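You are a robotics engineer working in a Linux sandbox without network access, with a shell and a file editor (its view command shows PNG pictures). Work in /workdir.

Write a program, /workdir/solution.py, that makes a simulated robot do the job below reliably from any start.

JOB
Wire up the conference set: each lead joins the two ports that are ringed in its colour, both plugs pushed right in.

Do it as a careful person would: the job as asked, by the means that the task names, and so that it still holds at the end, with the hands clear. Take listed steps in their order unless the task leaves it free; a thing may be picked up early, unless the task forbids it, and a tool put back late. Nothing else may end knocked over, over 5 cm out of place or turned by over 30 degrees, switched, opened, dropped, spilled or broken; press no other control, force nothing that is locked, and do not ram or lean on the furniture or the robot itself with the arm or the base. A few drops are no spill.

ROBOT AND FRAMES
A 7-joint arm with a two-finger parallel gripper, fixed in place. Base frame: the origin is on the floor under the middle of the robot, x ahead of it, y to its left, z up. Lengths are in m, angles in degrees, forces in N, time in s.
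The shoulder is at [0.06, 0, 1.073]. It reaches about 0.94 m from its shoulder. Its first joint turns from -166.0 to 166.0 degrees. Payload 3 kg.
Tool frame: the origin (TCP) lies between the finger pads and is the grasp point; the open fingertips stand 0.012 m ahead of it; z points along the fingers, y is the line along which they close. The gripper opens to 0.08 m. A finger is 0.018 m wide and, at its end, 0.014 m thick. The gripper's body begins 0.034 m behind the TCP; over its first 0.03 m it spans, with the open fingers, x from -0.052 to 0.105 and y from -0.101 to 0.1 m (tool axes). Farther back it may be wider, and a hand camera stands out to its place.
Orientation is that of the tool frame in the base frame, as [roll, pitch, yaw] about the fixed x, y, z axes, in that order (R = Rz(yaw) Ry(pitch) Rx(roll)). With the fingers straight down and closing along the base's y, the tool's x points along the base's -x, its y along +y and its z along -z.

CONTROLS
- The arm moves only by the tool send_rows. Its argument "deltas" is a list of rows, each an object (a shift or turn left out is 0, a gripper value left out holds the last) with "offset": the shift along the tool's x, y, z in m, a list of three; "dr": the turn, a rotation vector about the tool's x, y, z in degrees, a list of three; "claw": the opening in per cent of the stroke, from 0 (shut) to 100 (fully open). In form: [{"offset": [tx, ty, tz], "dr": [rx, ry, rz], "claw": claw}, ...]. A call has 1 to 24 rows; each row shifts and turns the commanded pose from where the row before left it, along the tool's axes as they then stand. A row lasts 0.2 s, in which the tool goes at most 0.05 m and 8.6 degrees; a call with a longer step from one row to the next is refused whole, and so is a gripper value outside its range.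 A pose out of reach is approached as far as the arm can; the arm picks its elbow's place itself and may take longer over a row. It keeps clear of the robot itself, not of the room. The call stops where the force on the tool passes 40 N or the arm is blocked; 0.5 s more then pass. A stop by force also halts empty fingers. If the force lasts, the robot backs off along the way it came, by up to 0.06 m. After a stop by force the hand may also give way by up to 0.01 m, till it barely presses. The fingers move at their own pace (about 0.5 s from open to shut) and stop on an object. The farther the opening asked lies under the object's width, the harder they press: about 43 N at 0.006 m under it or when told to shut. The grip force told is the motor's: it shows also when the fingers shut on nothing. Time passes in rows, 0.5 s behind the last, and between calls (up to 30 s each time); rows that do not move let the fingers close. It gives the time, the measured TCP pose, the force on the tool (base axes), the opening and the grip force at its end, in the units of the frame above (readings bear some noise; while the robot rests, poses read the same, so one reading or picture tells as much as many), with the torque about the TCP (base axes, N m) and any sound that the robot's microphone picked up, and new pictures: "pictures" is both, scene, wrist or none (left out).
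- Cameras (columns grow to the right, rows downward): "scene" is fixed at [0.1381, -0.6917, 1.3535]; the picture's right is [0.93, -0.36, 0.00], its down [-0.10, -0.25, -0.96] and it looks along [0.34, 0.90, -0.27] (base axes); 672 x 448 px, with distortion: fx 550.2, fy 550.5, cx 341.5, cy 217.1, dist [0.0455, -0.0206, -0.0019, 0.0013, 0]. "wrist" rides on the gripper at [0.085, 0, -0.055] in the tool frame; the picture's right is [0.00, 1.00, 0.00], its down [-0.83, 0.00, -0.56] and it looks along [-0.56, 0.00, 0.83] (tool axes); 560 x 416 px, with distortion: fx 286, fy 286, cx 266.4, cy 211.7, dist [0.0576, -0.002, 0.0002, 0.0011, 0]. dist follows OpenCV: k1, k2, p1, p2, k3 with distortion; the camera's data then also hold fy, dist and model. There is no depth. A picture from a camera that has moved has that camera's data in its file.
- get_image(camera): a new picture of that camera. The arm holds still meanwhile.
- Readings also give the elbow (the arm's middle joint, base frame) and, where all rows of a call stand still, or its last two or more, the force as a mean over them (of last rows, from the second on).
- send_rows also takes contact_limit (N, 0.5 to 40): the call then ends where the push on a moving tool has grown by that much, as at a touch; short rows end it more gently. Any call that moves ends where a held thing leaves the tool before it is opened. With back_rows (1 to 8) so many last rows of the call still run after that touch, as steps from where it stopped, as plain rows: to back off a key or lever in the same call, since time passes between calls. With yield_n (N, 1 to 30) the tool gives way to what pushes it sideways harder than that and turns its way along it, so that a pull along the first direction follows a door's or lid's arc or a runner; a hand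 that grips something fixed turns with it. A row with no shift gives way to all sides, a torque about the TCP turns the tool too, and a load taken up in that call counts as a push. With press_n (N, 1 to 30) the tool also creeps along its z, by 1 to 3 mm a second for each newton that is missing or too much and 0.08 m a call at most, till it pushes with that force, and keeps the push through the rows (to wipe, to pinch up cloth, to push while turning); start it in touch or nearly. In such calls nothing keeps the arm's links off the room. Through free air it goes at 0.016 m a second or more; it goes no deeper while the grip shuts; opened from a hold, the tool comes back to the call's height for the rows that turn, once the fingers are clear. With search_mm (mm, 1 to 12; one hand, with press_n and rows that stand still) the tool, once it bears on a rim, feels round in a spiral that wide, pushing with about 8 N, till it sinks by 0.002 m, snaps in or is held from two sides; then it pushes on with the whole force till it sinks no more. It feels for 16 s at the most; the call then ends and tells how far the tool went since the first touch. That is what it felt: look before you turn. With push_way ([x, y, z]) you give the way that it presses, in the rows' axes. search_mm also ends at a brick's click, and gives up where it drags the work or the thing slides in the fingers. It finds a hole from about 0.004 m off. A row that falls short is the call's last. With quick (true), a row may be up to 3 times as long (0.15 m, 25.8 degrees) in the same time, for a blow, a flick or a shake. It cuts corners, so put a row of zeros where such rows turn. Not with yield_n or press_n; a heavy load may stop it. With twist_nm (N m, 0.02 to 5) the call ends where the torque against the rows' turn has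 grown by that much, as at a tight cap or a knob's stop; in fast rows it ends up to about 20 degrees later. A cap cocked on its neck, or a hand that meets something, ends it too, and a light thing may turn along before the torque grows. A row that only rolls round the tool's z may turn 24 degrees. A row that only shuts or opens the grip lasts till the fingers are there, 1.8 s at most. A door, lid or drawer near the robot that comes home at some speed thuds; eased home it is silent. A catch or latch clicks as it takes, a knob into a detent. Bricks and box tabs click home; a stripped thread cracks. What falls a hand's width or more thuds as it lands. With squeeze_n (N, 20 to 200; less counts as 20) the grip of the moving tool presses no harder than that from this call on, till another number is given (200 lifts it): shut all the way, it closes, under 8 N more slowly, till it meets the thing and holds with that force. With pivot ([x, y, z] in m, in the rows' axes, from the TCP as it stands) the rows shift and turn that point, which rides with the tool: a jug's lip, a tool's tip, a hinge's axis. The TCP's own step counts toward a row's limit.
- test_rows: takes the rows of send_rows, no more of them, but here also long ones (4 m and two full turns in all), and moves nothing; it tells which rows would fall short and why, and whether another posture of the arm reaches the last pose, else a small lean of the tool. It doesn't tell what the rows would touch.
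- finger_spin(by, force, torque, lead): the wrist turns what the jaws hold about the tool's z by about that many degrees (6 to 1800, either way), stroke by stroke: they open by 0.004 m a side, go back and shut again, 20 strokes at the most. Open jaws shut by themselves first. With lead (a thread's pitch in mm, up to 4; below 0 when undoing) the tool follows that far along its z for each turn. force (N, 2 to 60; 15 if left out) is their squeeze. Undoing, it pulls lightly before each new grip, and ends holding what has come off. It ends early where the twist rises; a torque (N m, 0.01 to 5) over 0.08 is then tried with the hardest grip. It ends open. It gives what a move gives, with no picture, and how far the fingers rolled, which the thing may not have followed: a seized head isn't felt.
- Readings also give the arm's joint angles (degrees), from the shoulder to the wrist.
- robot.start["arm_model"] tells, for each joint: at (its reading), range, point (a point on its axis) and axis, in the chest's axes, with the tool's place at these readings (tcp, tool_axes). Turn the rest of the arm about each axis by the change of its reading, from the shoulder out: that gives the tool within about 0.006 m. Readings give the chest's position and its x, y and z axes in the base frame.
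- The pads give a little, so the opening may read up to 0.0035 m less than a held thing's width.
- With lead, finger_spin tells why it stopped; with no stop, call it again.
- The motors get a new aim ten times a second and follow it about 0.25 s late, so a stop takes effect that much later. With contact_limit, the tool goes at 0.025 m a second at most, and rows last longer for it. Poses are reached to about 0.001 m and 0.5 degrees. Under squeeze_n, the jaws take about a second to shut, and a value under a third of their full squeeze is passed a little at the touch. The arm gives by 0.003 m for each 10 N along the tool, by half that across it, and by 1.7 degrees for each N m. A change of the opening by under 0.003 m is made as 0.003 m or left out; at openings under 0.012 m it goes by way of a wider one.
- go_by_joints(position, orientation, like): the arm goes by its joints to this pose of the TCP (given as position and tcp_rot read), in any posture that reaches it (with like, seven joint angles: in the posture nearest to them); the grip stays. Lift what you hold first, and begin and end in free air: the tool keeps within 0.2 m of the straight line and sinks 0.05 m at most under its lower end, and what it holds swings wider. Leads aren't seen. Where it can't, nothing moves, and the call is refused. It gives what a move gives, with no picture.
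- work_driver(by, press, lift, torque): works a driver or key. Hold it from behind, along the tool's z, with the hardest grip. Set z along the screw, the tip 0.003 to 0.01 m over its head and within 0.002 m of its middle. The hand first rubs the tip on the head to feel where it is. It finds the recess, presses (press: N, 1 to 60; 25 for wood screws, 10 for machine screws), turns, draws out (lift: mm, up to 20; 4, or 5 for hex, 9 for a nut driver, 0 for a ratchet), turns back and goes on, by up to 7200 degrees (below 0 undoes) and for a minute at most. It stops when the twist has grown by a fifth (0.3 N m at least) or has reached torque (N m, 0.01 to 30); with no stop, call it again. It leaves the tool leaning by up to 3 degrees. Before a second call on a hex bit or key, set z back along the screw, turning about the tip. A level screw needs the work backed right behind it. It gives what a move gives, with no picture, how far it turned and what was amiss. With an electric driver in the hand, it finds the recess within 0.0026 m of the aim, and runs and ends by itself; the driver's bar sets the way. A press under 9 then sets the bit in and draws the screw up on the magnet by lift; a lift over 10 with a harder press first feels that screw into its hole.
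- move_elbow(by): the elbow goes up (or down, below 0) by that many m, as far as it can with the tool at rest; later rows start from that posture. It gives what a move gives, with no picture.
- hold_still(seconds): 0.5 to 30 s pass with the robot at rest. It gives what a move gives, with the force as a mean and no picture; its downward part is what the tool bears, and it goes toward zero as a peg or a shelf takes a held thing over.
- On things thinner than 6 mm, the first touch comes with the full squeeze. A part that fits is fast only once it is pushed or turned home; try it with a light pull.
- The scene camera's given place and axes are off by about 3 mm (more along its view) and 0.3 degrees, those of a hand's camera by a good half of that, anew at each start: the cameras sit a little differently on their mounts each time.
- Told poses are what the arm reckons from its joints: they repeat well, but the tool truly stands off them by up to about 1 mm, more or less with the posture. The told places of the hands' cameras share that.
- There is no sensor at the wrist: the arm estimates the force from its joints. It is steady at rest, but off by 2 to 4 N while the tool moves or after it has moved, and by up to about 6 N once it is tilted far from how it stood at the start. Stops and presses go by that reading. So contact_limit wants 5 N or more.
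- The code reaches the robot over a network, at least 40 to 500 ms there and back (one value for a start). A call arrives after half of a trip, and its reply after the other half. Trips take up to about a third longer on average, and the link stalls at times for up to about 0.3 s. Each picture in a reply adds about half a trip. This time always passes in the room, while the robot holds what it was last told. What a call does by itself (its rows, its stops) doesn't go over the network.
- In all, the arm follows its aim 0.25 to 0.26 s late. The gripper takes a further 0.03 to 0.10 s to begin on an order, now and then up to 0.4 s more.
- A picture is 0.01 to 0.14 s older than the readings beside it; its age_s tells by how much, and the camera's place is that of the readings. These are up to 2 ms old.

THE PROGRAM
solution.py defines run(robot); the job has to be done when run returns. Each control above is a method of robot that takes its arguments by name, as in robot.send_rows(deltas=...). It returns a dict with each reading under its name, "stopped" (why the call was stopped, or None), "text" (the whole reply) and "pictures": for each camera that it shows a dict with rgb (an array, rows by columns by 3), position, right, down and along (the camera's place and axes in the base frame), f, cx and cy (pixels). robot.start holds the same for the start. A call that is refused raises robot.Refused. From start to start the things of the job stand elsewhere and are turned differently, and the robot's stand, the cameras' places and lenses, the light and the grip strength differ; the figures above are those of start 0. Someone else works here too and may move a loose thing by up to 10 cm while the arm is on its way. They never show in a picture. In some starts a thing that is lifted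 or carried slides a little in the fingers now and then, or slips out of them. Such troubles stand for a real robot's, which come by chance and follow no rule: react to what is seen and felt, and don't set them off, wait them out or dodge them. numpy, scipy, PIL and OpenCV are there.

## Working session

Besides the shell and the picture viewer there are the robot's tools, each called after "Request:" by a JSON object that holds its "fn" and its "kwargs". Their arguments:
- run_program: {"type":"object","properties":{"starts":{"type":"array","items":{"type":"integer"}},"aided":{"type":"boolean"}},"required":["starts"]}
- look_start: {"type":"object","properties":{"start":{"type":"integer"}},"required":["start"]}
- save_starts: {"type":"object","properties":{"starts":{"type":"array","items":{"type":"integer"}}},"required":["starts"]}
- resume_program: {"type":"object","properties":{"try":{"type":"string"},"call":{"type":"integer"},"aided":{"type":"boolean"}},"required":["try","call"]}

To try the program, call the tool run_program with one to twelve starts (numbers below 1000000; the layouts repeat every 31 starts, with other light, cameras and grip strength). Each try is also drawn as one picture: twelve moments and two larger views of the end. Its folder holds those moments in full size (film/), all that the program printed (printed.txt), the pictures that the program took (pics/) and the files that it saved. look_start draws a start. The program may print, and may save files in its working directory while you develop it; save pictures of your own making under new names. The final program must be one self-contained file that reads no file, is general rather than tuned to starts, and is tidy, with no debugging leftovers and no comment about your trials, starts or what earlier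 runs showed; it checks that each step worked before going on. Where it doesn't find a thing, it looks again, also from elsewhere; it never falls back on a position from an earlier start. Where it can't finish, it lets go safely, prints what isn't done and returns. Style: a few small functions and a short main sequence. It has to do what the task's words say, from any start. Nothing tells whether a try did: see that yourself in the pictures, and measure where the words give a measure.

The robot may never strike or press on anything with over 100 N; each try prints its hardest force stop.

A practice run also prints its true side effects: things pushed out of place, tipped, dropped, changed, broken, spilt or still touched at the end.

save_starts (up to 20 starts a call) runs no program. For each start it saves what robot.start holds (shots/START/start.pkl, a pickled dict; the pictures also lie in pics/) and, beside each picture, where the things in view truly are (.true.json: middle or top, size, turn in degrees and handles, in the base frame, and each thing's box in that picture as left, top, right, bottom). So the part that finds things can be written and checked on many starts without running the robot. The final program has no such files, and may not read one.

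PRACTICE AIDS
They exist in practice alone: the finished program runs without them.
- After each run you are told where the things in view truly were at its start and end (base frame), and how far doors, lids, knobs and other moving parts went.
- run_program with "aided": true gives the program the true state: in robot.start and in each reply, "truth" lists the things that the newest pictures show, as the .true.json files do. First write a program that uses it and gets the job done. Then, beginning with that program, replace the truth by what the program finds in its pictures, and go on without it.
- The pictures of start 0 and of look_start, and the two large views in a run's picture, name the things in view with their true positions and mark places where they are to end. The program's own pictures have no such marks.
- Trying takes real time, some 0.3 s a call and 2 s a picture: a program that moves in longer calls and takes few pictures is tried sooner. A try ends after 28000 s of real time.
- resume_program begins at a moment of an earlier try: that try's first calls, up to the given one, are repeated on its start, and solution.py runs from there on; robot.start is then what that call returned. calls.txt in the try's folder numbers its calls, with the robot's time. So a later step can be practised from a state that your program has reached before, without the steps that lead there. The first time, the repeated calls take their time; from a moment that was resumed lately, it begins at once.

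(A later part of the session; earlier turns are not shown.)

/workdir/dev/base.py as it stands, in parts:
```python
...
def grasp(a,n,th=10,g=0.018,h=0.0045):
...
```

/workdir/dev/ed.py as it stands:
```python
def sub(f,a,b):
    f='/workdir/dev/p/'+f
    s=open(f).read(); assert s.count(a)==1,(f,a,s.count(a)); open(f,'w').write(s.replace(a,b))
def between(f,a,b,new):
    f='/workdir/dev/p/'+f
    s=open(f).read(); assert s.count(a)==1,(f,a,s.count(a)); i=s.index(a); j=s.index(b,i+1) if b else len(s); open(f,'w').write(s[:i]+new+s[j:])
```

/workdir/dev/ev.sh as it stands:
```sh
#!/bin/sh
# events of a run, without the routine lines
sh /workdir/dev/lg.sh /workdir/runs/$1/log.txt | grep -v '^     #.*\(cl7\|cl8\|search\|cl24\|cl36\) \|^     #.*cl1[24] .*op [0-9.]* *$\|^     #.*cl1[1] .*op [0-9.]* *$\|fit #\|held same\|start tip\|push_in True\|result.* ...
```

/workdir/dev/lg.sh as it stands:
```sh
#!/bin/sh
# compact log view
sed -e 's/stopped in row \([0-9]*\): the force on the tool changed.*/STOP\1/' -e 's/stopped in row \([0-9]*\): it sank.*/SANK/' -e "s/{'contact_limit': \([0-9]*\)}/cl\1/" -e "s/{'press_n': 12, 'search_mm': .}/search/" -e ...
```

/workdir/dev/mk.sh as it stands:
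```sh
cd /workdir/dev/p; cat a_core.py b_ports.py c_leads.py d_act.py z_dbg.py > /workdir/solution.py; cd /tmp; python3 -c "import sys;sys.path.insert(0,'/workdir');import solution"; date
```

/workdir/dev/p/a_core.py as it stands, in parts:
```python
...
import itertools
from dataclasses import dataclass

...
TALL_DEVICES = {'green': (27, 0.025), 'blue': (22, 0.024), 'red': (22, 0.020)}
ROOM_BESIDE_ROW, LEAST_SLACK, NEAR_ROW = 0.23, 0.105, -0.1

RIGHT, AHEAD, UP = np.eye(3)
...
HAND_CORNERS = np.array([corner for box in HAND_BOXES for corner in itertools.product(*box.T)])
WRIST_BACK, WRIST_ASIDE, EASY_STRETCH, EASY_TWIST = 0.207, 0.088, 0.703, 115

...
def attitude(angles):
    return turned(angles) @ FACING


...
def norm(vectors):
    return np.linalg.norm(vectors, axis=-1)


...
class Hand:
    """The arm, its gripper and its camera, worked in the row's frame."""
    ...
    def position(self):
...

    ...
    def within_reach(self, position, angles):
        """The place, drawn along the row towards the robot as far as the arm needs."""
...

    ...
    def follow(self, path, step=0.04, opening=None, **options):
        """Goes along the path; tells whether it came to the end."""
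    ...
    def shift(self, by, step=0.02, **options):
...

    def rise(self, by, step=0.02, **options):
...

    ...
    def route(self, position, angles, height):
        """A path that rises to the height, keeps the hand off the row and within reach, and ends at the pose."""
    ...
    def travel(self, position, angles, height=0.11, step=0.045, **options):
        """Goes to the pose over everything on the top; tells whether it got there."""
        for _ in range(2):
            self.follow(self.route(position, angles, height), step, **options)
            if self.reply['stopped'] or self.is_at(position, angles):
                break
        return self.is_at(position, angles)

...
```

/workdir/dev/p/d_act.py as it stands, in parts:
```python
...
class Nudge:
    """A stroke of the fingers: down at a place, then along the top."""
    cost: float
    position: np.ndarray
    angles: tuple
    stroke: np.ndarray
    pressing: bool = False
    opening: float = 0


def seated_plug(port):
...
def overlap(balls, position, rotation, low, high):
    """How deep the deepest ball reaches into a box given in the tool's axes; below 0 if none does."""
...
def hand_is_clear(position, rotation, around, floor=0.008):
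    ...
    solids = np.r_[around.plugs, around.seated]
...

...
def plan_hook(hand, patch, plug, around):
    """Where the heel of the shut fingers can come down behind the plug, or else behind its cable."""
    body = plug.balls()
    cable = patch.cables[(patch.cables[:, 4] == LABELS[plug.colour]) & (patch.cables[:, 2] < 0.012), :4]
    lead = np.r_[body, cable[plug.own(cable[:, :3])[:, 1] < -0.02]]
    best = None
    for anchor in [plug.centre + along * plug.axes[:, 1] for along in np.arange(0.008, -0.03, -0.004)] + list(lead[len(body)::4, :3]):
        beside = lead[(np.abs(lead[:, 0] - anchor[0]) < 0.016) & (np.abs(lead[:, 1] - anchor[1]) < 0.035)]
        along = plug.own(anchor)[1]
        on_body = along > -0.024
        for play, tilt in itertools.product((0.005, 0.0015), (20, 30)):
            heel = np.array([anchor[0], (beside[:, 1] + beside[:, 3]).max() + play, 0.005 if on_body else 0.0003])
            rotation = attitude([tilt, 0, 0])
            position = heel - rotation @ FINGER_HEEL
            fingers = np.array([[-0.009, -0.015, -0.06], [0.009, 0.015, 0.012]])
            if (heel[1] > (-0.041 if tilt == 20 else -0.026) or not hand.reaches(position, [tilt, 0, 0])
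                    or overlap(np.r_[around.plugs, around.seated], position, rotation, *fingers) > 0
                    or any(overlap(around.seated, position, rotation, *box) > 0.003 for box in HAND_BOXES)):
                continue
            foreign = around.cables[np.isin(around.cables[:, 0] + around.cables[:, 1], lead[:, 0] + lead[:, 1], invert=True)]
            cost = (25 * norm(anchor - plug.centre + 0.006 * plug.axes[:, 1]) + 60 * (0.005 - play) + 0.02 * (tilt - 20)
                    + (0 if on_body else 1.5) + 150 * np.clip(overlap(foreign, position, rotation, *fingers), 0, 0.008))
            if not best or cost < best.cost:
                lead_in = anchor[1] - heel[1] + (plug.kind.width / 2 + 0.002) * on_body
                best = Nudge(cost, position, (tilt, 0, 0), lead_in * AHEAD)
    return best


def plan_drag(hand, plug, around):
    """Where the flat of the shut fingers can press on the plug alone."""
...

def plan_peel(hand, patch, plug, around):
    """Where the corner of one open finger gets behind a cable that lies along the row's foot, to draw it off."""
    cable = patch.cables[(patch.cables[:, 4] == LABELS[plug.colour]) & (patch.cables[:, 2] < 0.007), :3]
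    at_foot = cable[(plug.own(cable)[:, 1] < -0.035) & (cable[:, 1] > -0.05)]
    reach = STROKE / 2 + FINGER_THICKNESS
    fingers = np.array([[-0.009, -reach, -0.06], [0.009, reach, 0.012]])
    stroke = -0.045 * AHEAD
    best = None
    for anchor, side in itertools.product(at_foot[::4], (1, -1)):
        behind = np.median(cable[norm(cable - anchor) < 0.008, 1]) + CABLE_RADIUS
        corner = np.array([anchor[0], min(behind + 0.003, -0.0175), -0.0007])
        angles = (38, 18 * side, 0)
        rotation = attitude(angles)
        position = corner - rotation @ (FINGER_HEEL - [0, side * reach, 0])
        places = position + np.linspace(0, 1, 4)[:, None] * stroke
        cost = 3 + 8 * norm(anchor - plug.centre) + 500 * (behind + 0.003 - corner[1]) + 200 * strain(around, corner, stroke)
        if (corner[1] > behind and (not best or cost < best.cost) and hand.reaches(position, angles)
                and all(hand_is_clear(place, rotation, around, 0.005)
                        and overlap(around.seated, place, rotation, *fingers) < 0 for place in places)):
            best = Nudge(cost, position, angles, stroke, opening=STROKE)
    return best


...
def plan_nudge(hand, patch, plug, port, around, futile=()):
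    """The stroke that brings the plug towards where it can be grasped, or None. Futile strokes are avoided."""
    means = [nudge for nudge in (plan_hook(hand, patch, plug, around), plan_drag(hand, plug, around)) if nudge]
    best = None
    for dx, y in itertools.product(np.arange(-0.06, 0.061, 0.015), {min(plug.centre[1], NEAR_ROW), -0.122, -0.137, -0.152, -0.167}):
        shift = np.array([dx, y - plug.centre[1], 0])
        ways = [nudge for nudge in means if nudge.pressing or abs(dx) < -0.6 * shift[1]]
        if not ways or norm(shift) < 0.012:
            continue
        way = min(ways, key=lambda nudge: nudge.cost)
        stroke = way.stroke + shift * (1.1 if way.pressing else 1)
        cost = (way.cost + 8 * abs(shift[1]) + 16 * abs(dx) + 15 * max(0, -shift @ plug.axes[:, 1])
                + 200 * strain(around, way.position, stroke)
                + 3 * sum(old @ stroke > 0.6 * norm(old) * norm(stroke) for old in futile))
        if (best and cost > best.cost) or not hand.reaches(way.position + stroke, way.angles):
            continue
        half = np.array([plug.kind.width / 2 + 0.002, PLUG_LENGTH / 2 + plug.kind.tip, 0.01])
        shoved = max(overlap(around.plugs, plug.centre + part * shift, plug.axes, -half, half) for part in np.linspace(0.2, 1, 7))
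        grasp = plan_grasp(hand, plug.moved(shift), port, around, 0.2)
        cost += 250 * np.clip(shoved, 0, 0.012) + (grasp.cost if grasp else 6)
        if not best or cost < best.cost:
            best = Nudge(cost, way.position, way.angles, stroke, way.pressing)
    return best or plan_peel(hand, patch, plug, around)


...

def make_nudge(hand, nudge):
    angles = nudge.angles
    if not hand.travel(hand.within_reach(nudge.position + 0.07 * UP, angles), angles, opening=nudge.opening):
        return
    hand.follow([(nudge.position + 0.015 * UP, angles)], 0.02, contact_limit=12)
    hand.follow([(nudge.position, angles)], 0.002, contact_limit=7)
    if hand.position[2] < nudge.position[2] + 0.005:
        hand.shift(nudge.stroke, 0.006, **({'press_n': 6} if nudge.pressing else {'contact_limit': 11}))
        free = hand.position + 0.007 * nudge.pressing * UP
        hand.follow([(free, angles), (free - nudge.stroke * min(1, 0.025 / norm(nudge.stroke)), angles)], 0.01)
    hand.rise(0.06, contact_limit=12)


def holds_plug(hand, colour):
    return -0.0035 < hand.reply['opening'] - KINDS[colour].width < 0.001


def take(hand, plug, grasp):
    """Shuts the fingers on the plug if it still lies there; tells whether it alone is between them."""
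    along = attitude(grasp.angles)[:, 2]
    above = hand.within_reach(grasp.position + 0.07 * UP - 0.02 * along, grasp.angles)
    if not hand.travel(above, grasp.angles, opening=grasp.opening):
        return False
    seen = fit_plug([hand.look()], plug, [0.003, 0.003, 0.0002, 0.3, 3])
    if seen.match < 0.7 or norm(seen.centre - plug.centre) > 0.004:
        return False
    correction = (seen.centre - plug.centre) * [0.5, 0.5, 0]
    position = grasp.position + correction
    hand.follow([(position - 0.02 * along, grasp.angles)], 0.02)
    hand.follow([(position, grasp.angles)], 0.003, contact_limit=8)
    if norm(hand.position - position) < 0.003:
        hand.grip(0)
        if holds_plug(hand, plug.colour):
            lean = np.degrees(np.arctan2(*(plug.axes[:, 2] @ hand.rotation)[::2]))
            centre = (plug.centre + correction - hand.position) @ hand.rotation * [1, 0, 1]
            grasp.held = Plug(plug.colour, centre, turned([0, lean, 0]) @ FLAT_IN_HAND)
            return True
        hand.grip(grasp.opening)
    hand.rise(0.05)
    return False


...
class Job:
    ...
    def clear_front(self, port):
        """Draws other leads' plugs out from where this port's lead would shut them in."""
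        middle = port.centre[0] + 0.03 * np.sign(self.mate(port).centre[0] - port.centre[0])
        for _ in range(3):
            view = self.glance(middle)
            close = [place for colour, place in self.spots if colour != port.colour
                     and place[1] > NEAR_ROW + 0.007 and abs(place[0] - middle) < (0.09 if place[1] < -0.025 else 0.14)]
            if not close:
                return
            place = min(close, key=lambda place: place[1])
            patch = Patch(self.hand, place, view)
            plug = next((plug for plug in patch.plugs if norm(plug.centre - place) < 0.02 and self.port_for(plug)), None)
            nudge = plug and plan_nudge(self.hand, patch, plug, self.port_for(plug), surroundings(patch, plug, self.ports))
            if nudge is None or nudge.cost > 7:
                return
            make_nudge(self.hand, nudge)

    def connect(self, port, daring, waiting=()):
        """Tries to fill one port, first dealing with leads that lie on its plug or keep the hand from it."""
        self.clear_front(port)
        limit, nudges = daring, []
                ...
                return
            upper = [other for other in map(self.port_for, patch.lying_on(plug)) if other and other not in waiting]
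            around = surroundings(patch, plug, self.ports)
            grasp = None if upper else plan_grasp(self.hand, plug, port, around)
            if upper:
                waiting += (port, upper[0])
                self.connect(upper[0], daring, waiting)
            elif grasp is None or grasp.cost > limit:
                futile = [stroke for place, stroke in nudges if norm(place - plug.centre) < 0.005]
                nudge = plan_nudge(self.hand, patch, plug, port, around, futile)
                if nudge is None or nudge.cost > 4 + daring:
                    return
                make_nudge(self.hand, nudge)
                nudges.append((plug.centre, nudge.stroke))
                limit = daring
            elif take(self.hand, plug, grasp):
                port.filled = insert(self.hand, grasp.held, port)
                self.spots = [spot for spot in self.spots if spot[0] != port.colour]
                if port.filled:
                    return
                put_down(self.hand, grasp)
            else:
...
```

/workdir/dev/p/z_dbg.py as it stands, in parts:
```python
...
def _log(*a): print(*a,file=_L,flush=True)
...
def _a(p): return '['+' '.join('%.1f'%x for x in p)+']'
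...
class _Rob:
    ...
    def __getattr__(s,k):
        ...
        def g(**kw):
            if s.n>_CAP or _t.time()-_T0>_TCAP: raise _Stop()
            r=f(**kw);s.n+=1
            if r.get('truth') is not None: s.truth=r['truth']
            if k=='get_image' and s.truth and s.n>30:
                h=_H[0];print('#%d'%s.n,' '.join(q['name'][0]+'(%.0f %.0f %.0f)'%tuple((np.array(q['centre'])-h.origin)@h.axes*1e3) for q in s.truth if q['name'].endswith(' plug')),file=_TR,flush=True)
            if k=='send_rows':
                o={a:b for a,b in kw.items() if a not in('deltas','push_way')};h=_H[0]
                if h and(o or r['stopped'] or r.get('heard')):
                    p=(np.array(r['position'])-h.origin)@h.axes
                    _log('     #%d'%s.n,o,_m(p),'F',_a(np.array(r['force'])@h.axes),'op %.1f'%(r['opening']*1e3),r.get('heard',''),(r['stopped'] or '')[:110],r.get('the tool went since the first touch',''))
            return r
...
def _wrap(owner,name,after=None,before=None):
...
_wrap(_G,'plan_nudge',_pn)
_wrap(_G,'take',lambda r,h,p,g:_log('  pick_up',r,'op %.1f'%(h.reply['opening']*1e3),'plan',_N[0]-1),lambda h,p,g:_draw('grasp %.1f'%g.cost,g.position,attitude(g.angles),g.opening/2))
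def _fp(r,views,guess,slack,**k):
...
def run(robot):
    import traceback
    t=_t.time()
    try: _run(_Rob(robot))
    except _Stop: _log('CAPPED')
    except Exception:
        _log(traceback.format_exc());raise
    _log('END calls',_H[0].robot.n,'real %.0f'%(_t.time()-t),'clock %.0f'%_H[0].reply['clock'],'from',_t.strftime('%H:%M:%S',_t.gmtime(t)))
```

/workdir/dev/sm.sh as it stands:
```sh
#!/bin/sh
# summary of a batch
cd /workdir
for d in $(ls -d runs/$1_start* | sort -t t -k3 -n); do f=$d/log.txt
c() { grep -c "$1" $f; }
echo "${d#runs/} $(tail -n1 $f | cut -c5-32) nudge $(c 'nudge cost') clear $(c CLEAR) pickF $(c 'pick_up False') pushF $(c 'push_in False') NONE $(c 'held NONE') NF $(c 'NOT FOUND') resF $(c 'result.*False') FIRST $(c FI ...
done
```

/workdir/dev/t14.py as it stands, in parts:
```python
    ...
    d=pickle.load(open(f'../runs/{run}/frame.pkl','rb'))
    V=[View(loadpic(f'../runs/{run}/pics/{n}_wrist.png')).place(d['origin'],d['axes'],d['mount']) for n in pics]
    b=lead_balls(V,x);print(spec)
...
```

View /workdir/viz/a.png

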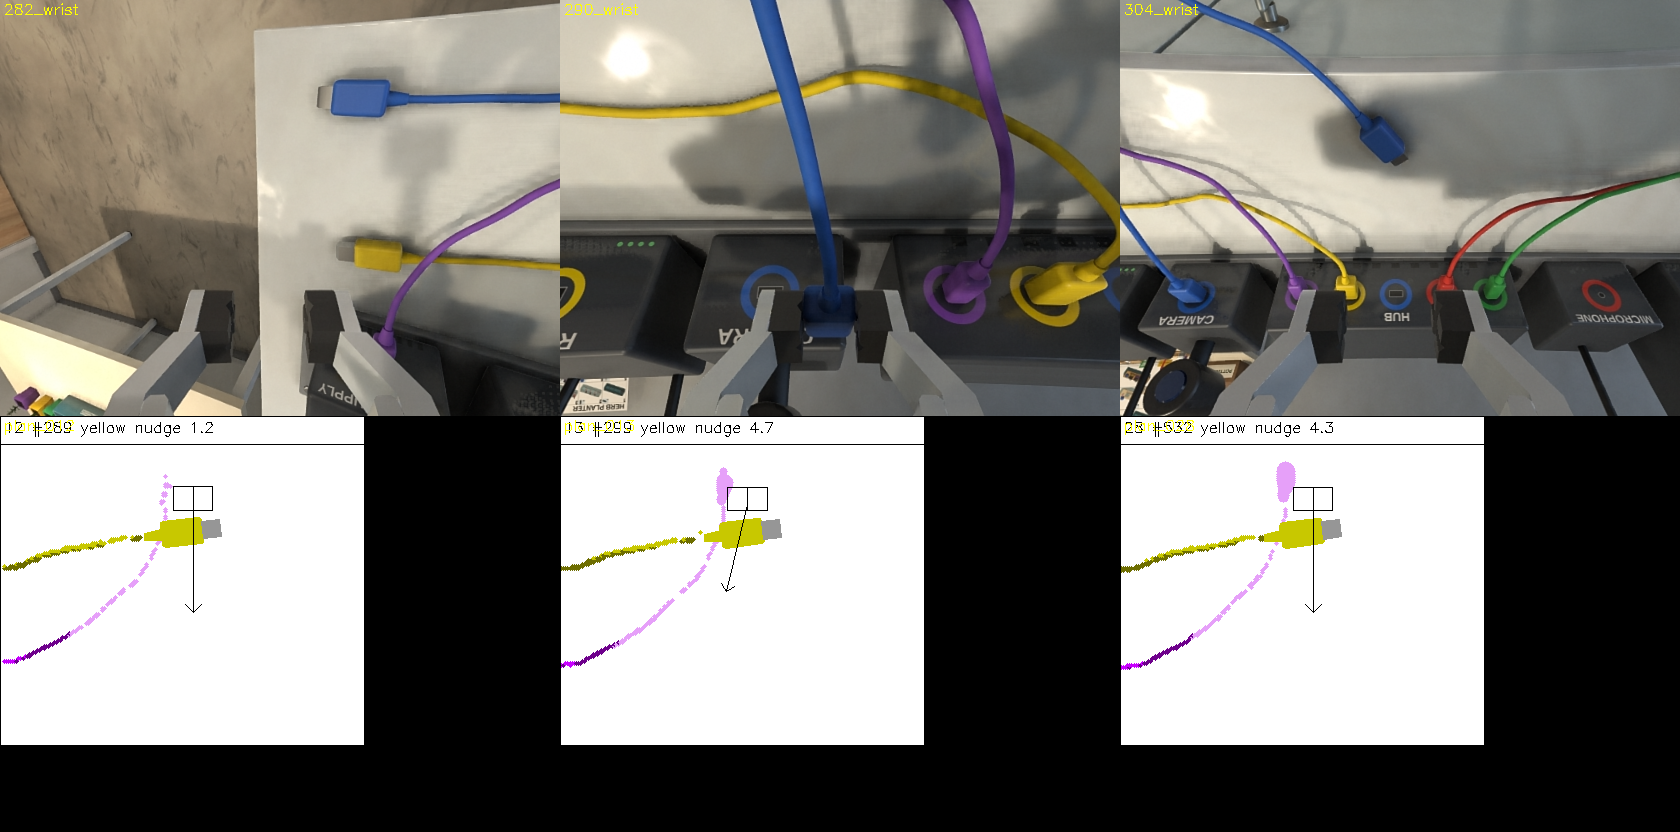

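```bash
cd /workdir && R=runs/022_start4125; sed -n '/== connect the purple port of its device 2.5/,/== result/p' $R/log.txt | cut -c1-190; python3 dev/tile.py viz/a.png 3 1.3 - $R/plan_002.png $R/plan_003.png $R/plan_004.png
```

```text
== connect the purple port of its device 2.5  #82 t163
  CLEAR yellow (473.7 -50.1 6.5)
  nudge cost 1.02 hook tilt 30 at (469.8 -32.6 19.9) by (0.0 -76.5 0.0) plan 2
     #90 {'contact_limit': 12} (470.1 -32.7 34.6) F [1.4 0.2 1.8] op 0.0   
     #91 {'contact_limit': 7} (470.0 -32.4 20.3) F [0.5 -0.3 2.2] op 0.0   
     #92 {'contact_limit': 11} (470.1 -109.0 20.2) F [-0.7 0.5 3.8] op 0.0   
     #94 {'contact_limit': 12} (469.7 -84.6 79.7) F [-0.8 -0.1 2.3] op 0.0   
  found #102 (379.3 -88.9 6.5) [0.0 0.0 -100.4] 
  grasp None
  nudge cost 0.40 hook tilt 20 at (371.5 -70.9 19.4) by (0.0 -36.8 0.0) plan 3
     #104 {'contact_limit': 12} (372.2 -70.6 35.1) F [0.0 0.0 3.4] op 0.0   
     #105 {'contact_limit': 7} (370.8 -70.9 19.8) F [1.7 -0.7 1.8] op 0.0   
     #106 {'contact_limit': 11} (370.7 -107.5 20.4) F [-0.4 -0.3 1.9] op 0.0   
     #108 {'contact_limit': 12} (370.6 -83.1 80.0) F [-0.0 -1.1 2.4] op 0.0   
  found #114 (375.5 -123.9 6.5) [0.0 0.0 -101.7] 
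  grasp cost 0.27 open 25 at (367.7 -122.2 19.0) [22.0 0.0 -101.7]
    fit #116 d (0.0 0.5 0.0) [0.1 0.0 -0.7] match 0.95 pitch 0.1 
     #118 {'contact_limit': 8} (368.6 -123.0 18.2) F [-0.3 -0.2 2.0] op 25.1   
  pick_up True op 12.3 plan 4
     #120 {'contact_limit': 14} (469.6 -57.6 85.5) F [0.6 -1.0 2.0] op 12.3   
    fit #121 d (-0.5 -0.0 0.5) [-1.1 0.0 -0.0] match 0.99 pitch -0.9 
    held same  nominal pitch 0.2 sample 2
  start tip (0.5 -2.4 0.5) [-0.0 0.0 0.1]
     #124 {'contact_limit': 7} (504.2 -29.8 60.6) F [-0.8 -1.2 1.7] op 12.1  stopped in row 12: the force on the tool changed by as much as was asked; the commanded pose now lies on the r 
     #125 {'press_n': 12, 'search_mm': 2} (503.9 -27.3 60.4) F [0.4 -9.3 3.1] op 12.1   [0.0018, 0.0017, 0.0001]
     #127 {'contact_limit': 24} (504.6 -23.0 60.3) F [1.4 -3.0 3.4] op 12.1 snap stopped in row 14: the force on the tool changed by as much as was asked; the commanded pose now lies on the 
  push_in True tip (0.3 9.2 -0.0) {'snap'}
== result the purple port of its device True
```

View /workdir/viz/a.png

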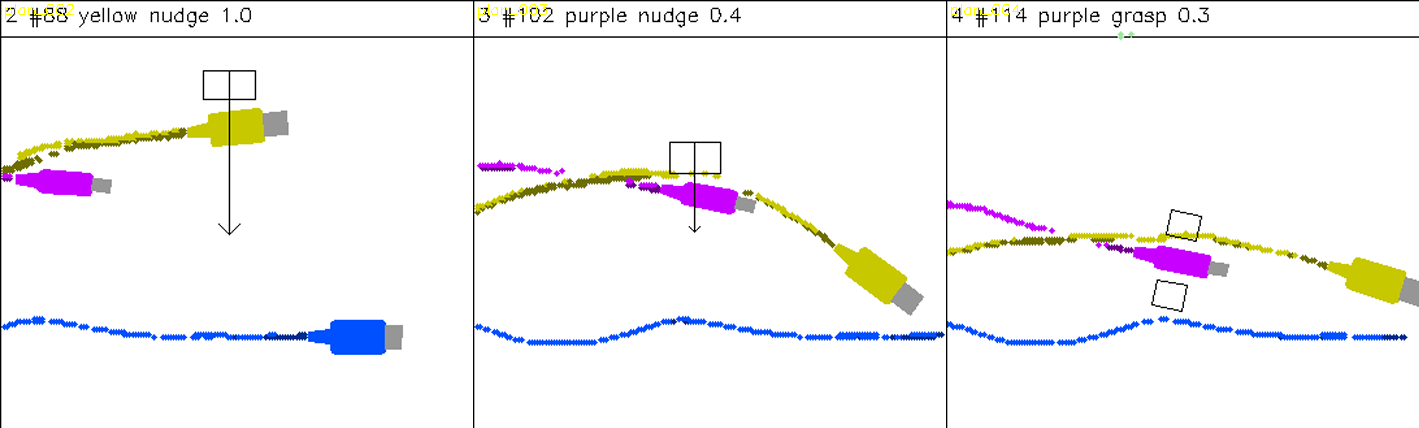

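```bash
cd /workdir && grep -c "arm was blocked" runs/0[12]*/log.txt | grep -v ":0"; echo; grep -H "passed its limit at \([5-9][0-9]\|1[0-9][0-9]\) N" runs/0[12]*/log.txt | cut -c6-200 | sed 's/stopped in row//;s/the force on the tool passed its limit//;s/(the readings.*//' ; echo; grep -H "TRAVEL SHORT" runs/01[4-7]*/log.txt runs/02*/log.txt | grep -v "\[9.8 0.0 0.0\]" | cut -c6-170 | tail -20; for s in 777 8512 52495; do grep -B2 -A2 "TRAVEL SHORT" runs/022_start$s/log.txt | cut -c1-110; echo; done
```

```text
runs/010_start0/log.txt:39

010_start0/log.txt:     #1197 {} (-239.2 -49.4 88.7) F [-1.6 3.5 -2.6] op 12.1   2:  at 69 N 
010_start0/log.txt:     #1199 {'contact_limit': 7} (-239.4 -50.7 89.4) F [-1.4 -2.1 -1.3] op 12.1   2:  at 58 N 
010_start0/log.txt:     #1236 {} (-260.2 -44.0 86.7) F [-3.8 14.0 -13.1] op 12.1   8:  at 67 N 
010_start0/log.txt:     #1237 {} (-261.0 -43.9 87.3) F [-0.5 0.7 -2.4] op 12.1   1:  at 63 N 
010_start0/log.txt:     #1286 {} (-260.7 -42.9 83.4) F [-2.0 0.9 -0.3] op 12.1   8:  at 52 N 
010_start0/log.txt:     #1289 {} (-260.1 -43.5 77.9) F [2.0 -2.0 -0.8] op 12.1   2:  at 50 N 
010_start0/log.txt:     #1302 {} (-253.7 -36.7 86.4) F [-0.9 0.3 -2.1] op 12.1   1:  at 56 N 
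010_start0/log.txt:     #1342 {'contact_limit': 24} (-258.4 -33.9 75.1) F [-2.1 -3.2 2.5] op 12.2   5:  at 66 N 
010_start0/log.txt:     #1347 {} (-248.5 -45.3 85.2) F [-3.5 0.7 0.0] op 12.1   3:  at 58 N 
010_start0/log.txt:     #1387 {} (-264.7 -45.1 79.9) F [-2.6 -4.0 0.7] op 12.1   2:  at 52 N 
010_start0/log.txt:     #1390 {'contact_limit': 7} (-261.1 -40.3 77.4) F [0.3 0.2 0.8] op 12.1   3:  at 64 N 
010_start0/log.txt:     #1391 {'press_n': 12, 'search_mm': 5} (-257.6 -45.8 76.7) F [-5.7 -3.9 -2.1] op 12.1   3:  at 76 N 
010_start0/log.txt:     #1392 {} (-254.3 -49.2 78.9) F [-0.6 -0.4 -1.5] op 12.1   1:  at 54 N 
010_start0/log.txt:     #1396 {} (-255.1 -45.6 85.4) F [2.5 -5.7 -0.8] op 12.1   3:  at 83 N 
010_start0/log.txt:     #1397 {} (-254.5 -41.8 78.1) F [1.7 -0.7 -0.6] op 12.1   3:  at 66 N 
010_start0/log.txt:     #2129 {} (-270.3 -66.2 67.5) F [-8.5 -19.7 -6.3] op 12.1   3:  at 60 N 
010_start0/log.txt:     #3069 {} (-254.8 -46.0 84.8) F [-4.3 9.9 -5.5] op 12.1   8:  at 109 N 
010_start0/log.txt:     #3072 {} (-254.9 -48.2 86.3) F [0.0 -0.7 -2.4] op 12.1   1:  at 54 N 
010_start0/log.txt:     #3119 {} (-253.0 -41.8 82.4) F [-1.0 2.0 -1.3] op 12.1   3:  at 110 N 
010_start0/log.txt:     #3120 {} (-249.1 -41.0 81.2) F [-6.8 20.0 -9.6] op 12.1   2:  at 51 N 
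010_start0/log.txt:     #3165 {} (-261.7 -42.4 85.0) F [-6.1 2.9 -2.9] op 12.1   8:  at 87 N 
010_start0/log.txt:     #3166 {} (-260.4 -41.1 84.3) F [-0.2 -1.1 -0.9] op 12.1   2:  at 53 N 
010_start0/log.txt:     #3168 {} (-256.9 -40.6 79.4) F [6.3 -8.0 -4.8] op 12.1   2:  at 64 N 
010_start0/log.txt:     #3208 {} (-256.8 -39.3 78.4) F [0.8 -0.8 -3.1] op 12.1   3:  at 65 N 
010_start0/log.txt:     #3209 {'contact_limit': 7} (-258.7 -40.5 79.1) F [-0.3 0.8 -1.3] op 12.1   1:  at 50 N 
010_start0/log.txt:     #3210 {'press_n': 12, 'search_mm': 5} (-258.7 -31.2 77.6) F [8.7 0.0 -3.6] op 12.4   3:  at 76 N 
010_start0/log.txt:     #3211 {'contact_limit': 24} (-249.1 -32.6 83.1) F [3.6 -0.6 0.2] op 12.1   1:  at 68 N 
014_start12/log.txt:     #206 {} (394.9 -133.9 111.4) F [-3.0 5.4 -0.5] op 0.0   4:  at 53 N 
014_start15/log.txt:     #90 {} (346.3 -51.7 74.1) F [-14.2 2.9 0.2] op 12.3   13:  at 50 N 
014_start8/log.txt:     #208 {} (337.1 -106.3 91.0) F [-7.8 14.7 -6.6] op 0.0   3:  at 53 N 
022_start1064/log.txt:     #55 {} (-63.7 -56.0 14.4) F [-4.2 -2.4 6.4] op 0.0   3:  at 69 N 

017_start2/log.txt:  TRAVEL SHORT (-28.8 -8.6 -4.7) [0.0 0.6 -20.1] to (296.1 -58.7 85.9) [22.0 0.0 0.0] [-26.6 30.8 17.6 92.2 5.8 40.2 -37.8]
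022_start52495/log.txt:  TRAVEL SHORT (146.8 -0.3 1.3) [-0.2 0.1 0.1] to (-278.6 -183.1 140.6) [16.0 0.0 0.0] [-50.8 -98.6 60.1 141.6 84.7 105.7 -51.2]
022_start777/log.txt:  TRAVEL SHORT (7.2 0.8 -0.2) [0.3 0.0 -0.1] to (-1.2 -183.1 140.6) [16.0 -0.0 0.0] [129.0 98.8 -125.9 155.9 75.9 106.2 -66.0]
022_start8512/log.txt:  TRAVEL SHORT (142.8 -0.1 -0.3) [-0.1 -0.3 0.0] to (-522.5 -183.1 140.6) [16.0 0.0 0.0] [-50.4 -98.9 60.4 141.8 84.9 105.2 -51.0]
g(-181.2 0.2 48.2)[27.0 0.0] r(-56.0 -0.1 48.1)[22.0 0.0] g(52.7 -0.0 48.0)[10.0 0.0] r(101.0 0.0 47.9)[10.0 0
== connect the yellow port of the hub 2.5  #38 t47
  TRAVEL SHORT (7.2 0.8 -0.2) [0.3 0.0 -0.1] to (-1.2 -183.1 140.6) [16.0 -0.0 0.0] [129.0 98.8 -125.9 155.9 7
  found #55 (147.0 -79.4 6.5) [0.0 0.0 69.9] 
  grasp None

== result the yellow port of its device True
== connect the red port of its device 2.5  #288 t645
  TRAVEL SHORT (142.8 -0.1 -0.3) [-0.1 -0.3 0.0] to (-522.5 -183.1 140.6) [16.0 0.0 0.0] [-50.4 -98.9 60.4 141
  found #297 (-518.3 -87.6 6.5) [0.0 0.0 73.9] 
  grasp None

== result the yellow port of its device True
== connect the red port of its device 2.5  #303 t629
  TRAVEL SHORT (146.8 -0.3 1.3) [-0.2 0.1 0.1] to (-278.6 -183.1 140.6) [16.0 0.0 0.0] [-50.8 -98.6 60.1 141.6
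  found #312 (-270.1 -83.0 6.5) [0.0 0.0 72.7] 
  grasp None
```

```bash
cd /workdir && sh dev/ev.sh 022_start667 | cut -c1-170 | sed -n '/NOT FOUND/,+3p'; sh dev/ev.sh 022_start667 | grep -B14 "NOT FOUND" | cut -c1-150; echo; sh dev/ev.sh 022_start52495 | grep -A1 CLEAR | cut -c1-120;  echo; sh dev/ev.sh 022_start5539 | grep -B4 -A5 "SHORT" | cut -c1-150
```

```text
  NOT FOUND ['r(-577.1 -15.7)', 'g(-676.1 -55.9)', 'y(264.6 -128.6)', 'b(312.6 -169.9)', 'b(-101.1 -171.4)', 'g(-238.4 -141.3)']
== result the red port of the hub False
== connect the green port of the hub 2.5  #196 t358
  found #204 (-230.4 -142.8) [-104.9] 
  found #112 (-158.8 -93.9) [82.6] 
  grasp None
  nudge cost 0.42 hook tilt 20 at (-150.8 -77.1 19.4) by (0.0 -33.0 0.0) plan 3
  found #124 (-154.0 -123.7) [91.1] 
  grasp cost 0.09 open 25 at (-149.5 -123.6 14.9) [10.0 0.0 91.1]
  pick_up True op 12.2 plan 4
== connect the red port of the hub 2.5  #140 t268
  found #156 (-234.8 -14.8) [-84.5] 
  grasp None
  nudge cost 3.67 PEEL tilt 38 at (-364.3 -18.5 30.2) by (-0.0 -45.0 -0.0) plan 5
  found #168 (-242.3 -31.8) [-64.6] 
  grasp None
  nudge cost 3.65 hook tilt 30 at (-267.5 -24.3 15.2) by (30.0 -85.9 0.0) plan 6
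     #173 {} (-245.4 -94.4 15.2) F [1.3 0.3 -2.5] op 0.0  LIMIT 40
  NOT FOUND ['r(-577.1 -15.7)', 'g(-676.1 -55.9)', 'y(264.6 -128.6)', 'b(312.6 -169.9)', 'b(-101.1 -171.4)', 'g(-238.4 -141.3)']

  CLEAR blue (138.5 -33.6)
  nudge cost 3.80 hook tilt 30 at (167.9 -26.9 15.2) by (15.0 -94.7 0.0) plan 0
--
  CLEAR blue (139.6 -49.6)
  nudge cost 1.35 hook tilt 30 at (143.6 -32.8 19.9) by (15.0 -75.7 0.0) plan 1
--
  CLEAR yellow (487.6 -92.6)
  nudge cost 0.48 hook tilt 20 at (479.8 -72.2 19.4) by (0.0 -35.8 0.0) plan 3
  CLEAR blue (543.0 -42.4)
  nudge cost 3.82 hook tilt 30 at (491.2 -33.9 15.2) by (15.0 -89.4 0.0) plan 4

  found #262 (468.9 -140.3) [-86.0] 
  grasp cost 1.40 open 24 at (469.4 -140.2 14.9) [10.0 -0.0 -86.0]
  pick_up True op 18.2 plan 10
     #268 cl14 (469.3 -141.3 39.5) F [-1.3 0.3 1.9] op 0.0  stopped in row 2: the held thing left the tool; the commanded pose is now the measured one
  TRAVEL SHORT (143.0 -89.1 -42.7) [-0.1 0.2 -86.0] to (326.3 -52.1 82.2) [9.8 0.0 0.0] [2.1 50.7 -19.5 61.6 10.9 61.6 30.4]
  found #278 (467.3 -139.9) [-84.0] 
  grasp cost 1.43 open 24 at (467.8 -139.8 14.9) [10.0 0.0 -84.0]
  pick_up True op 18.2 plan 11
== connect the red port of its device 2.5  #296 t580
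  found #304 (-310.7 -94.1) [74.2] 
```

```bash
cd /workdir && R=runs/022_start667; sh dev/ev.sh 022_start667 | sed -n '/NOT FOUND/,$p' | grep -A8 "connect the red" | cut -c1-130; grep -A7 "by (30.0 -85.9" $R/log.txt | cut -c1-130; ls $R/pics | grep png | tr '\n' ' ' | cut -c1-2500 | sed 's/_wrist.png//g'; cat $R/pics/200_wrist.json | head -c 400
```

```text
== connect the red port of its device 2.5  #303 t593
  found #311 (-582.7 -16.7) [75.2] 
  grasp None
  nudge cost 6.40 hook tilt 30 at (-508.4 -25.4 15.2) by (45.0 -116.1 0.0) plan 12
  found #323 (-546.6 -86.2) [46.0] 
  grasp cost 1.79 open 25 at (-535.8 -96.7 19.0) [22.0 0.0 46.0]
  pick_up True op 11.8 plan 13
== connect the green port of its device 2.5  #338 t664
  found #346 (-562.9 -100.1) [64.3] 
--
== connect the red port of the hub 4  #381 t719
  found #389 (-170.5 -125.7) [-56.3] 
  grasp cost 0.09 open 25 at (-174.2 -128.2 14.9) [10.0 0.0 -56.3]
  pick_up True op 12.2 plan 15
END calls 425 real 1216 clock 776 from 21:01:13
  nudge cost 3.65 hook tilt 30 at (-267.5 -24.3 15.2) by (30.0 -85.9 0.0) plan 6
     #170 {'contact_limit': 12} (-266.2 -24.5 30.1) F [2.4 0.9 -1.5] op 0.0   
     #171 {'contact_limit': 7} (-268.5 -23.6 17.5) F [0.8 2.1 2.2] op 0.0   
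     #172 {'contact_limit': 11} (-239.7 -110.9 15.0) F [1.1 0.4 -0.9] op 0.0   
     #173 {} (-245.4 -94.4 15.2) F [1.3 0.3 -2.5] op 0.0  stopped in row 4: the force on the tool passed its limit at 40 N (the re
     #174 {'contact_limit': 12} (-245.6 -93.9 74.9) F [1.3 0.3 -1.9] op 0.0   
  NOT FOUND ['r(-577.1 -15.7)', 'g(-676.1 -55.9)', 'y(264.6 -128.6)', 'b(312.6 -169.9)', 'b(-101.1 -171.4)', 'g(-238.4 -141.3)']
== result the red port of the hub False
000_scene.png 000 002 004 007 009 011 014 016 018 021 023 025 027 030 032 035 037 040 042 045 047 049 052 054 057 059 061 064 070 084 087 089 091 101 104 106 109 115 127 130 132 134 143 146 148 150 156 169 171 173 176 178 180 182 184 193 195 197 206 209 211 213 215 217 219 222 224 226 228 230 232 234 236 245 247 249 252 257 268 270 272 274 276 282 294 296 298 300 302 308 320 322 324 326 328 334 346 348 350 352 360 363 365 367 372 383 385 387 389 391 396 407 409 411 413 415 417 419 421 423 425 427 429 431 433 435 441 451 453 455 457 459 461 463 465 467 469 cat: runs/022_start667/pics/200_wrist.json: No such file or directory
```

```bash
cd /workdir && R=runs/022_start667/pics; python3 dev/tile.py viz/a.png 3 0.9 - $R/197_wrist.png $R/206_wrist.png $R/209_wrist.png $R/211_wrist.png $R/213_wrist.png $R/215_wrist.png
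```

```text
(no output)
```

View /workdir/viz/a.png

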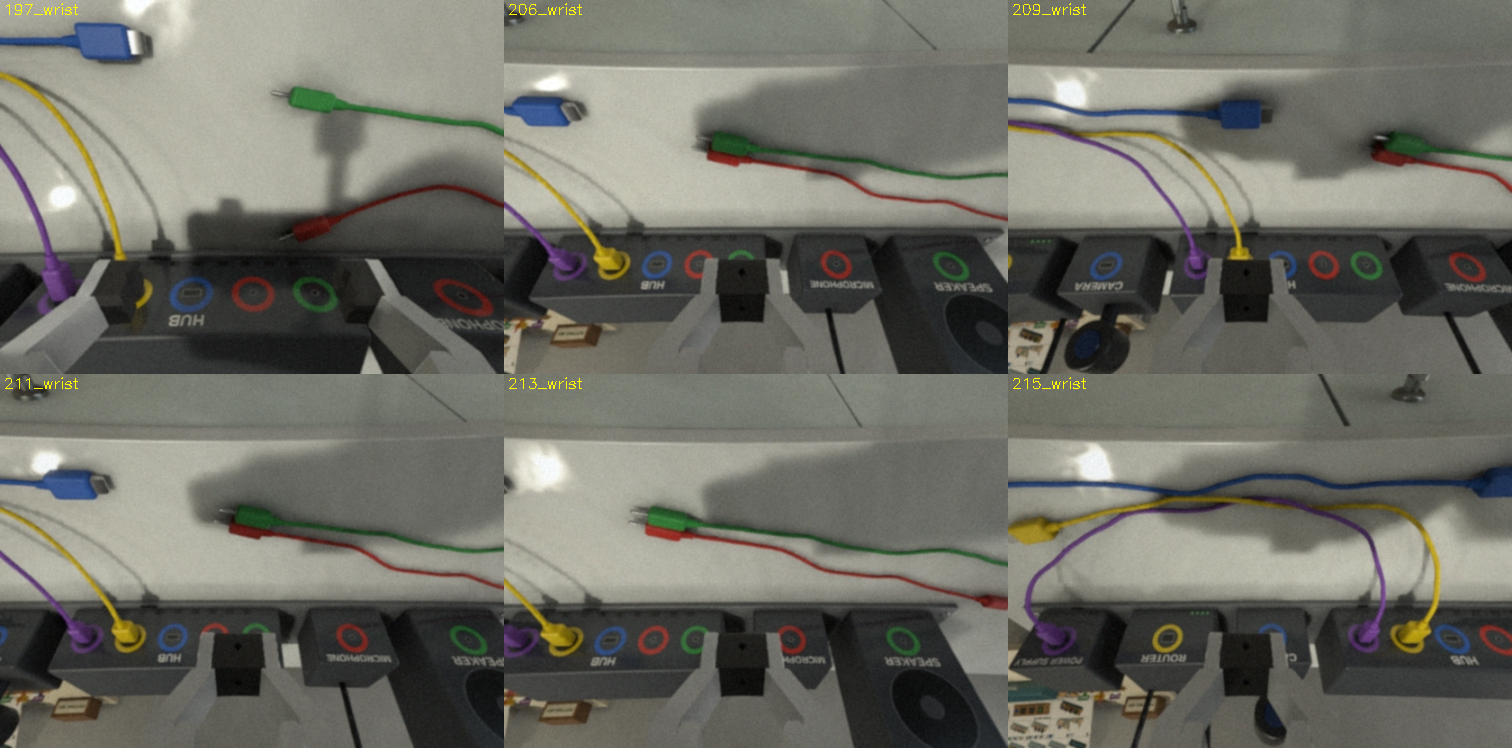

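```bash
cd /workdir/dev && cat p/t_push.py cfg.json; cat ed.py; python3 - <<'E'
from ed import *
# nudges: come down along the fingers, retreat lifted and guarded, remember blocked places
sub('d_act.py',"""    pressing: bool = False
    opening: float = 0
""","""    pressing: bool = False
    opening: float = 0
    blocked: bool = False
""")
sub('d_act.py',"""                    or overlap(np.r_[around.plugs, around.seated], position, rotation, *fingers) > 0
""","""                    or overlap(around.plugs, position, rotation, *fingers) > 0
                    or overlap(around.seated, position + LAST_DROP * UP, rotation, *fingers * [1, 1.35, 1]) > 0
""")
sub('d_act.py',"""                and all(hand_is_clear(place, rotation, around, 0.005)
                        and overlap(around.seated, place, rotation, *fingers) < 0 for place in places)):
""","""                and not any(norm(old.position - position) < 0.02 for old in futile)
                and all(hand_is_clear(place, rotation, around, 0.005)
                        and overlap(around.seated, place, rotation, *fingers) < 0 for place in places)):
""")
sub('d_act.py',"def plan_peel(hand, patch, plug, around):","def plan_peel(hand, patch, plug, around, futile):")
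sub('d_act.py',"return best or plan_peel(hand, patch, plug, around)","return best or plan_peel(hand, patch, plug, around, futile)")
sub('d_act.py',"""    means = [nudge for nudge in (plan_hook(hand, patch, plug, around), plan_drag(hand, plug, around)) if nudge]
""","""    barred = replace(around, plugs=np.vstack([around.plugs] + [np.r_[old.position, 0] for old in futile if old.blocked]))
    means = [nudge for nudge in (plan_hook(hand, patch, plug, barred), plan_drag(hand, plug, barred)) if nudge]
    vain = [old.stroke for old in futile if not old.blocked]
""")
sub('d_act.py',"for old in futile))\n        if (best and","for old in vain))\n        if (best and")
between('d_act.py',"def make_nudge(hand, nudge):","def holds_plug",'''def make_nudge(hand, nudge):
    """Brings the fingers down along their own line and makes the stroke; notes if something blocks them."""
    angles, over = nudge.angles, nudge.position + LAST_DROP * UP
    start = hand.within_reach(over - 0.07 * attitude(angles)[:, 2], angles)
    if hand.travel(start, angles, opening=nudge.opening) and hand.follow([(over, angles)], 0.02, contact_limit=12):
        hand.follow([(nudge.position, angles)], 0.002, contact_limit=7)
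    nudge.blocked = hand.position[2] > nudge.position[2] + 0.005
    if nudge.blocked:
        hand.follow([(start, angles)], 0.02, contact_limit=12)
        return
    hand.shift(nudge.stroke, 0.006, **({'press_n': 6} if nudge.pressing else {'contact_limit': 11}))
    free = hand.position + (0.007 if nudge.pressing else 0.003) * UP
    back = free - nudge.stroke * min(1, 0.025 / norm(nudge.stroke))
    hand.follow([(free, angles), (back, angles)], 0.005, contact_limit=12)
    hand.rise(0.06, contact_limit=12)


''')
sub('d_act.py',"""            make_nudge(self.hand, nudge)

    def connect""","""            make_nudge(self.hand, nudge)
            if nudge.blocked:
                return

    def connect""")
sub('d_act.py',"futile = [stroke for place, stroke in nudges if","futile = [old for place, old in nudges if")
sub('d_act.py',"nudges.append((plug.centre, nudge.stroke))","nudges.append((plug.centre, nudge))")
sub('d_act.py',"""    hand.follow([(position - 0.02 * along, grasp.angles)], 0.02)
    hand.follow([(position, grasp.angles)], 0.003, contact_limit=8)
""","""    if hand.follow([(position - 0.02 * along, grasp.angles)], 0.02, contact_limit=12):
        hand.follow([(position, grasp.angles)], 0.003, contact_limit=8)
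""")
sub('a_core.py',"from dataclasses import dataclass","from dataclasses import dataclass, replace")
sub('a_core.py',"ROOM_BESIDE_ROW, LEAST_SLACK, NEAR_ROW = 0.23, 0.105, -0.1","ROOM_BESIDE_ROW, LEAST_SLACK, NEAR_ROW, LAST_DROP = 0.23, 0.105, -0.1, 0.01")
sub('a_core.py',"""        for _ in range(2):
            self.follow(self.route""","""        for _ in range(2):
            if self.reply['elbow'][2] < self.reply['chest position'][2] + LOW_ELBOW:
                self.reply = self.robot.move_elbow(by=0.3)
            self.follow(self.route""")
sub('a_core.py',"WRIST_BACK, WRIST_ASIDE, EASY_STRETCH, EASY_TWIST = 0.207, 0.088, 0.703, 115","WRIST_BACK, WRIST_ASIDE, EASY_STRETCH, EASY_TWIST, LOW_ELBOW = 0.207, 0.088, 0.703, 115, 0.1")
sub('z_dbg.py',"""            if k=='send_rows':
""","""            if k=='move_elbow': _log('  ELBOW #%d'%s.n,kw,'from',s.el,'to',r['elbow'],_a(r['joint angles']),r['stopped'])
            if 'elbow' in r: s.el=r['elbow'];s.low=min(getattr(s,'lo',9) if 'lo' in vars(s) else 9,s.el[2]);s.lo=s.low
            if k=='send_rows':
""")
sub('z_dbg.py',"'from',_t.strftime","'elbow',vars(_H[0].robot).get('lo'),'from',_t.strftime")
sub('z_dbg.py',"_wrap(_G,'take',","_wrap(_G,'make_nudge',lambda r,h,n:n.blocked and _log('  BLOCKED'))\n_wrap(_G,'take',")
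E
sed -i 's/ left \$(c/ blk $(c BLOCKED) elb $(c ELBOW) left $(c/' sm.sh; sh mk.sh; sed -n '300,308p' ../runs/022_start52495/calls.txt
```

```text
def run(robot):
    import pickle,json
    cfg=json.load(open('/workdir/dev/cfg.json'))
    f=pickle.load(open('/workdir/runs/%s/frame.pkl'%cfg['run'],'rb'))
    hand=Hand(robot);hand.origin,hand.axes,hand.mount=f['origin'],f['axes'],f['mount']
    def rep(tag):
        r=hand.reply
        print(tag,(hand.position*1e3).round(1),hand.angles.round(1),'F',(np.array(r['force'])@hand.axes).round(1),'T',(np.array(r['torque'])@hand.axes).round(2),r.get('heard',''),(r['stopped'] or '')[:75])
    def rows(v,n,**o):
        hand.send([{'offset':(np.array(v)*1e-3@hand.rotation).tolist()}]*n,**o)
    rep('start')
    exec(cfg['code'])
{"run": "017_start10", "code": "\nhand.follow([(hand.position-[0,0.0007,0],[10,0,0])]);rep('level')\nfor i in range(6):\n    rows([0,1,0],2);rep(i)\n    if hand.reply['stopped'] or hand.sounds: break\nprint(hand.reply['stopped'])\n"}def sub(f,a,b):
    f='/workdir/dev/p/'+f
    s=open(f).read(); assert s.count(a)==1,(f,a,s.count(a)); open(f,'w').write(s.replace(a,b))
def between(f,a,b,new):
    f='/workdir/dev/p/'+f
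    s=open(f).read(); assert s.count(a)==1,(f,a,s.count(a)); i=s.index(a); j=s.index(b,i+1) if b else len(s); open(f,'w').write(s[:i]+new+s[j:])
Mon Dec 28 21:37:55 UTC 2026
300 625.7 s send_rows
301 626.5 s send_rows
302 628.0 s send_rows
303 629.2 s send_rows
304 633.5 s send_rows
305 633.6 s get_image
306 635.2 s send_rows
307 636.2 s send_rows
308 636.4 s get_image
```

```bash
cd /workdir/dev && python3 - <<'E'
import json
json.dump({"run":"022_start52495","code":"""
def el(t): print(t,(hand.position*1e3).round(0),hand.reply['elbow'],hand.reply['joint angles'],hand.reply['stopped'])
el('start')
hand.follow(hand.route(np.array([-0.2786,-0.1831,0.1406]),[16,0,0],0.11),0.045);el('first')
print(hand.reply['text'][:600])
hand.reply=robot.move_elbow(by=0.3);el('elbow');print(hand.reply['text'][:600])
hand.follow(hand.route(np.array([-0.2786,-0.1831,0.1406]),[16,0,0],0.11),0.045);el('second')
hand.reply=robot.move_elbow(by=0.3);el('elbow');print(hand.reply['text'][:200])
hand.reply=robot.move_elbow(by=0.3);el('elbow');print(hand.reply['text'][:200])
for x in np.arange(-0.2,0.5,0.1):
    hand.follow(hand.route(np.array([x,-0.1831,0.1406]),[16,0,0],0.11),0.045);el('walk')
for x in np.arange(0.3,-0.4,-0.1):
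    hand.follow(hand.route(np.array([x,-0.1831,0.1406]),[16,0,0],0.11),0.045);el('walk')
"""},open('cfg.json','w'))
E
cd p; cat a_core.py b_ports.py c_leads.py d_act.py t_push.py > /workdir/solution.py
```

```text
(no output)
```

Request:
{"fn": "resume_program", "kwargs": {"try": "022_start52495", "call": 303}}

```text
start 52495: the program crashed; ended at 629 s after 0 calls; force stops 1, the hardest at 41 N; side effects: none; picture: runs/023_start52495/film.png
truly, at the start (base frame, m): green lead middle [0.382, 0.34, 0.928]; green plug middle [0.236, 0.511, 0.932], turned 40.0 degrees; green plug middle [0.528, 0.168, 0.932], turned -140.0 degrees; blue lead middle [0.808, 0.047, 0.929]; blue plug middle [0.678, 0.202, 0.932], turned 40.0 degrees; blue plug middle [0.939, -0.107, 0.932], turned -140.0 degrees; red lead middle [0.416, 0.502, 0.929]; red plug middle [0.293, 0.647, 0.932], turned 40.0 degrees; red plug middle [0.539, 0.357, 0.932], turned -140.0 degrees; yellow lead middle [0.765, 0.03, 0.928]; yellow plug middle [0.608, 0.203, 0.932], turned 42.0 degrees; yellow plug middle [0.923, -0.144, 0.932], turned -138.0 degrees; purple lead middle [0.58, 0.276, 0.929]; purple plug middle [0.394, 0.462, 0.932], turned 47.0 degrees; purple plug middle [0.78, 0.108, 0.933], turned -124.0 degrees; small pot plant middle [0.207, 0.747, 1.035], turned 45.0 degrees
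truly, at the end (base frame, m): green lead middle [0.403, 0.366, 0.939]; green plug middle [0.238, 0.51, 0.932], turned 40.0 degrees; green plug middle [0.592, 0.331, 0.973], turned -49.0 degrees; blue lead middle [0.661, 0.11, 0.953]; blue plug middle [0.653, 0.256, 0.974], turned -48.0 degrees; blue plug middle [0.785, 0.108, 0.974], turned -49.0 degrees; red lead middle [0.476, 0.331, 0.941]; red plug middle [0.369, 0.478, 0.932], turned 24.0 degrees; red plug middle [0.623, 0.295, 0.973], turned -49.0 degrees; yellow lead middle [0.702, 0.056, 0.948]; yellow plug middle [0.687, 0.223, 0.974], turned -49.0 degrees; yellow plug middle [0.866, 0.018, 0.974], turned -49.0 degrees; purple lead middle [0.749, -0.008, 0.943]; purple plug middle [0.717, 0.185, 0.973], turned -48.0 degrees; purple plug middle [0.944, -0.073, 0.974], turned -50.0 degrees; white cupboard right key middle [0.577, 0.064, 0.856], turned to 0.0 degrees (shut 0.0, open 90.0)
truly, parts that move: white cupboard right key turns from 0 (shut) to 90 (open) degrees: 0 at the start, 0 to 0 on the way, 0 at the end
start [400.8 -37.5 106.3] [ 9.2  0.7 -0.1] F [ 0.2  1.6 -0.1] T [-0.15 -0.12  0.08]  
Traceback (most recent call last):
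  File "solution.py", line 1192, in run
    exec(cfg['code'])
    ~~~~^^^^^^^^^^^^^
  File "<string>", line 3, in <module>
  File "<string>", line 2, in el
NameError: name 'hand' is not defined. Did you mean: 'Hand'?
```

```bash
cd /workdir/dev/p && python3 - <<'E'
s=open('t_push.py').read()
s=s.replace("    exec(cfg['code'])","    Hand.shoulder=property(lambda h:(np.array([0.06,0,1.073])-h.origin)@h.axes)\n    exec(cfg['code'],{**globals(),**locals()})")
open('t_push.py','w').write(s)
E
cat a_core.py b_ports.py c_leads.py d_act.py t_push.py > /workdir/solution.py
```

```text
(no output)
```

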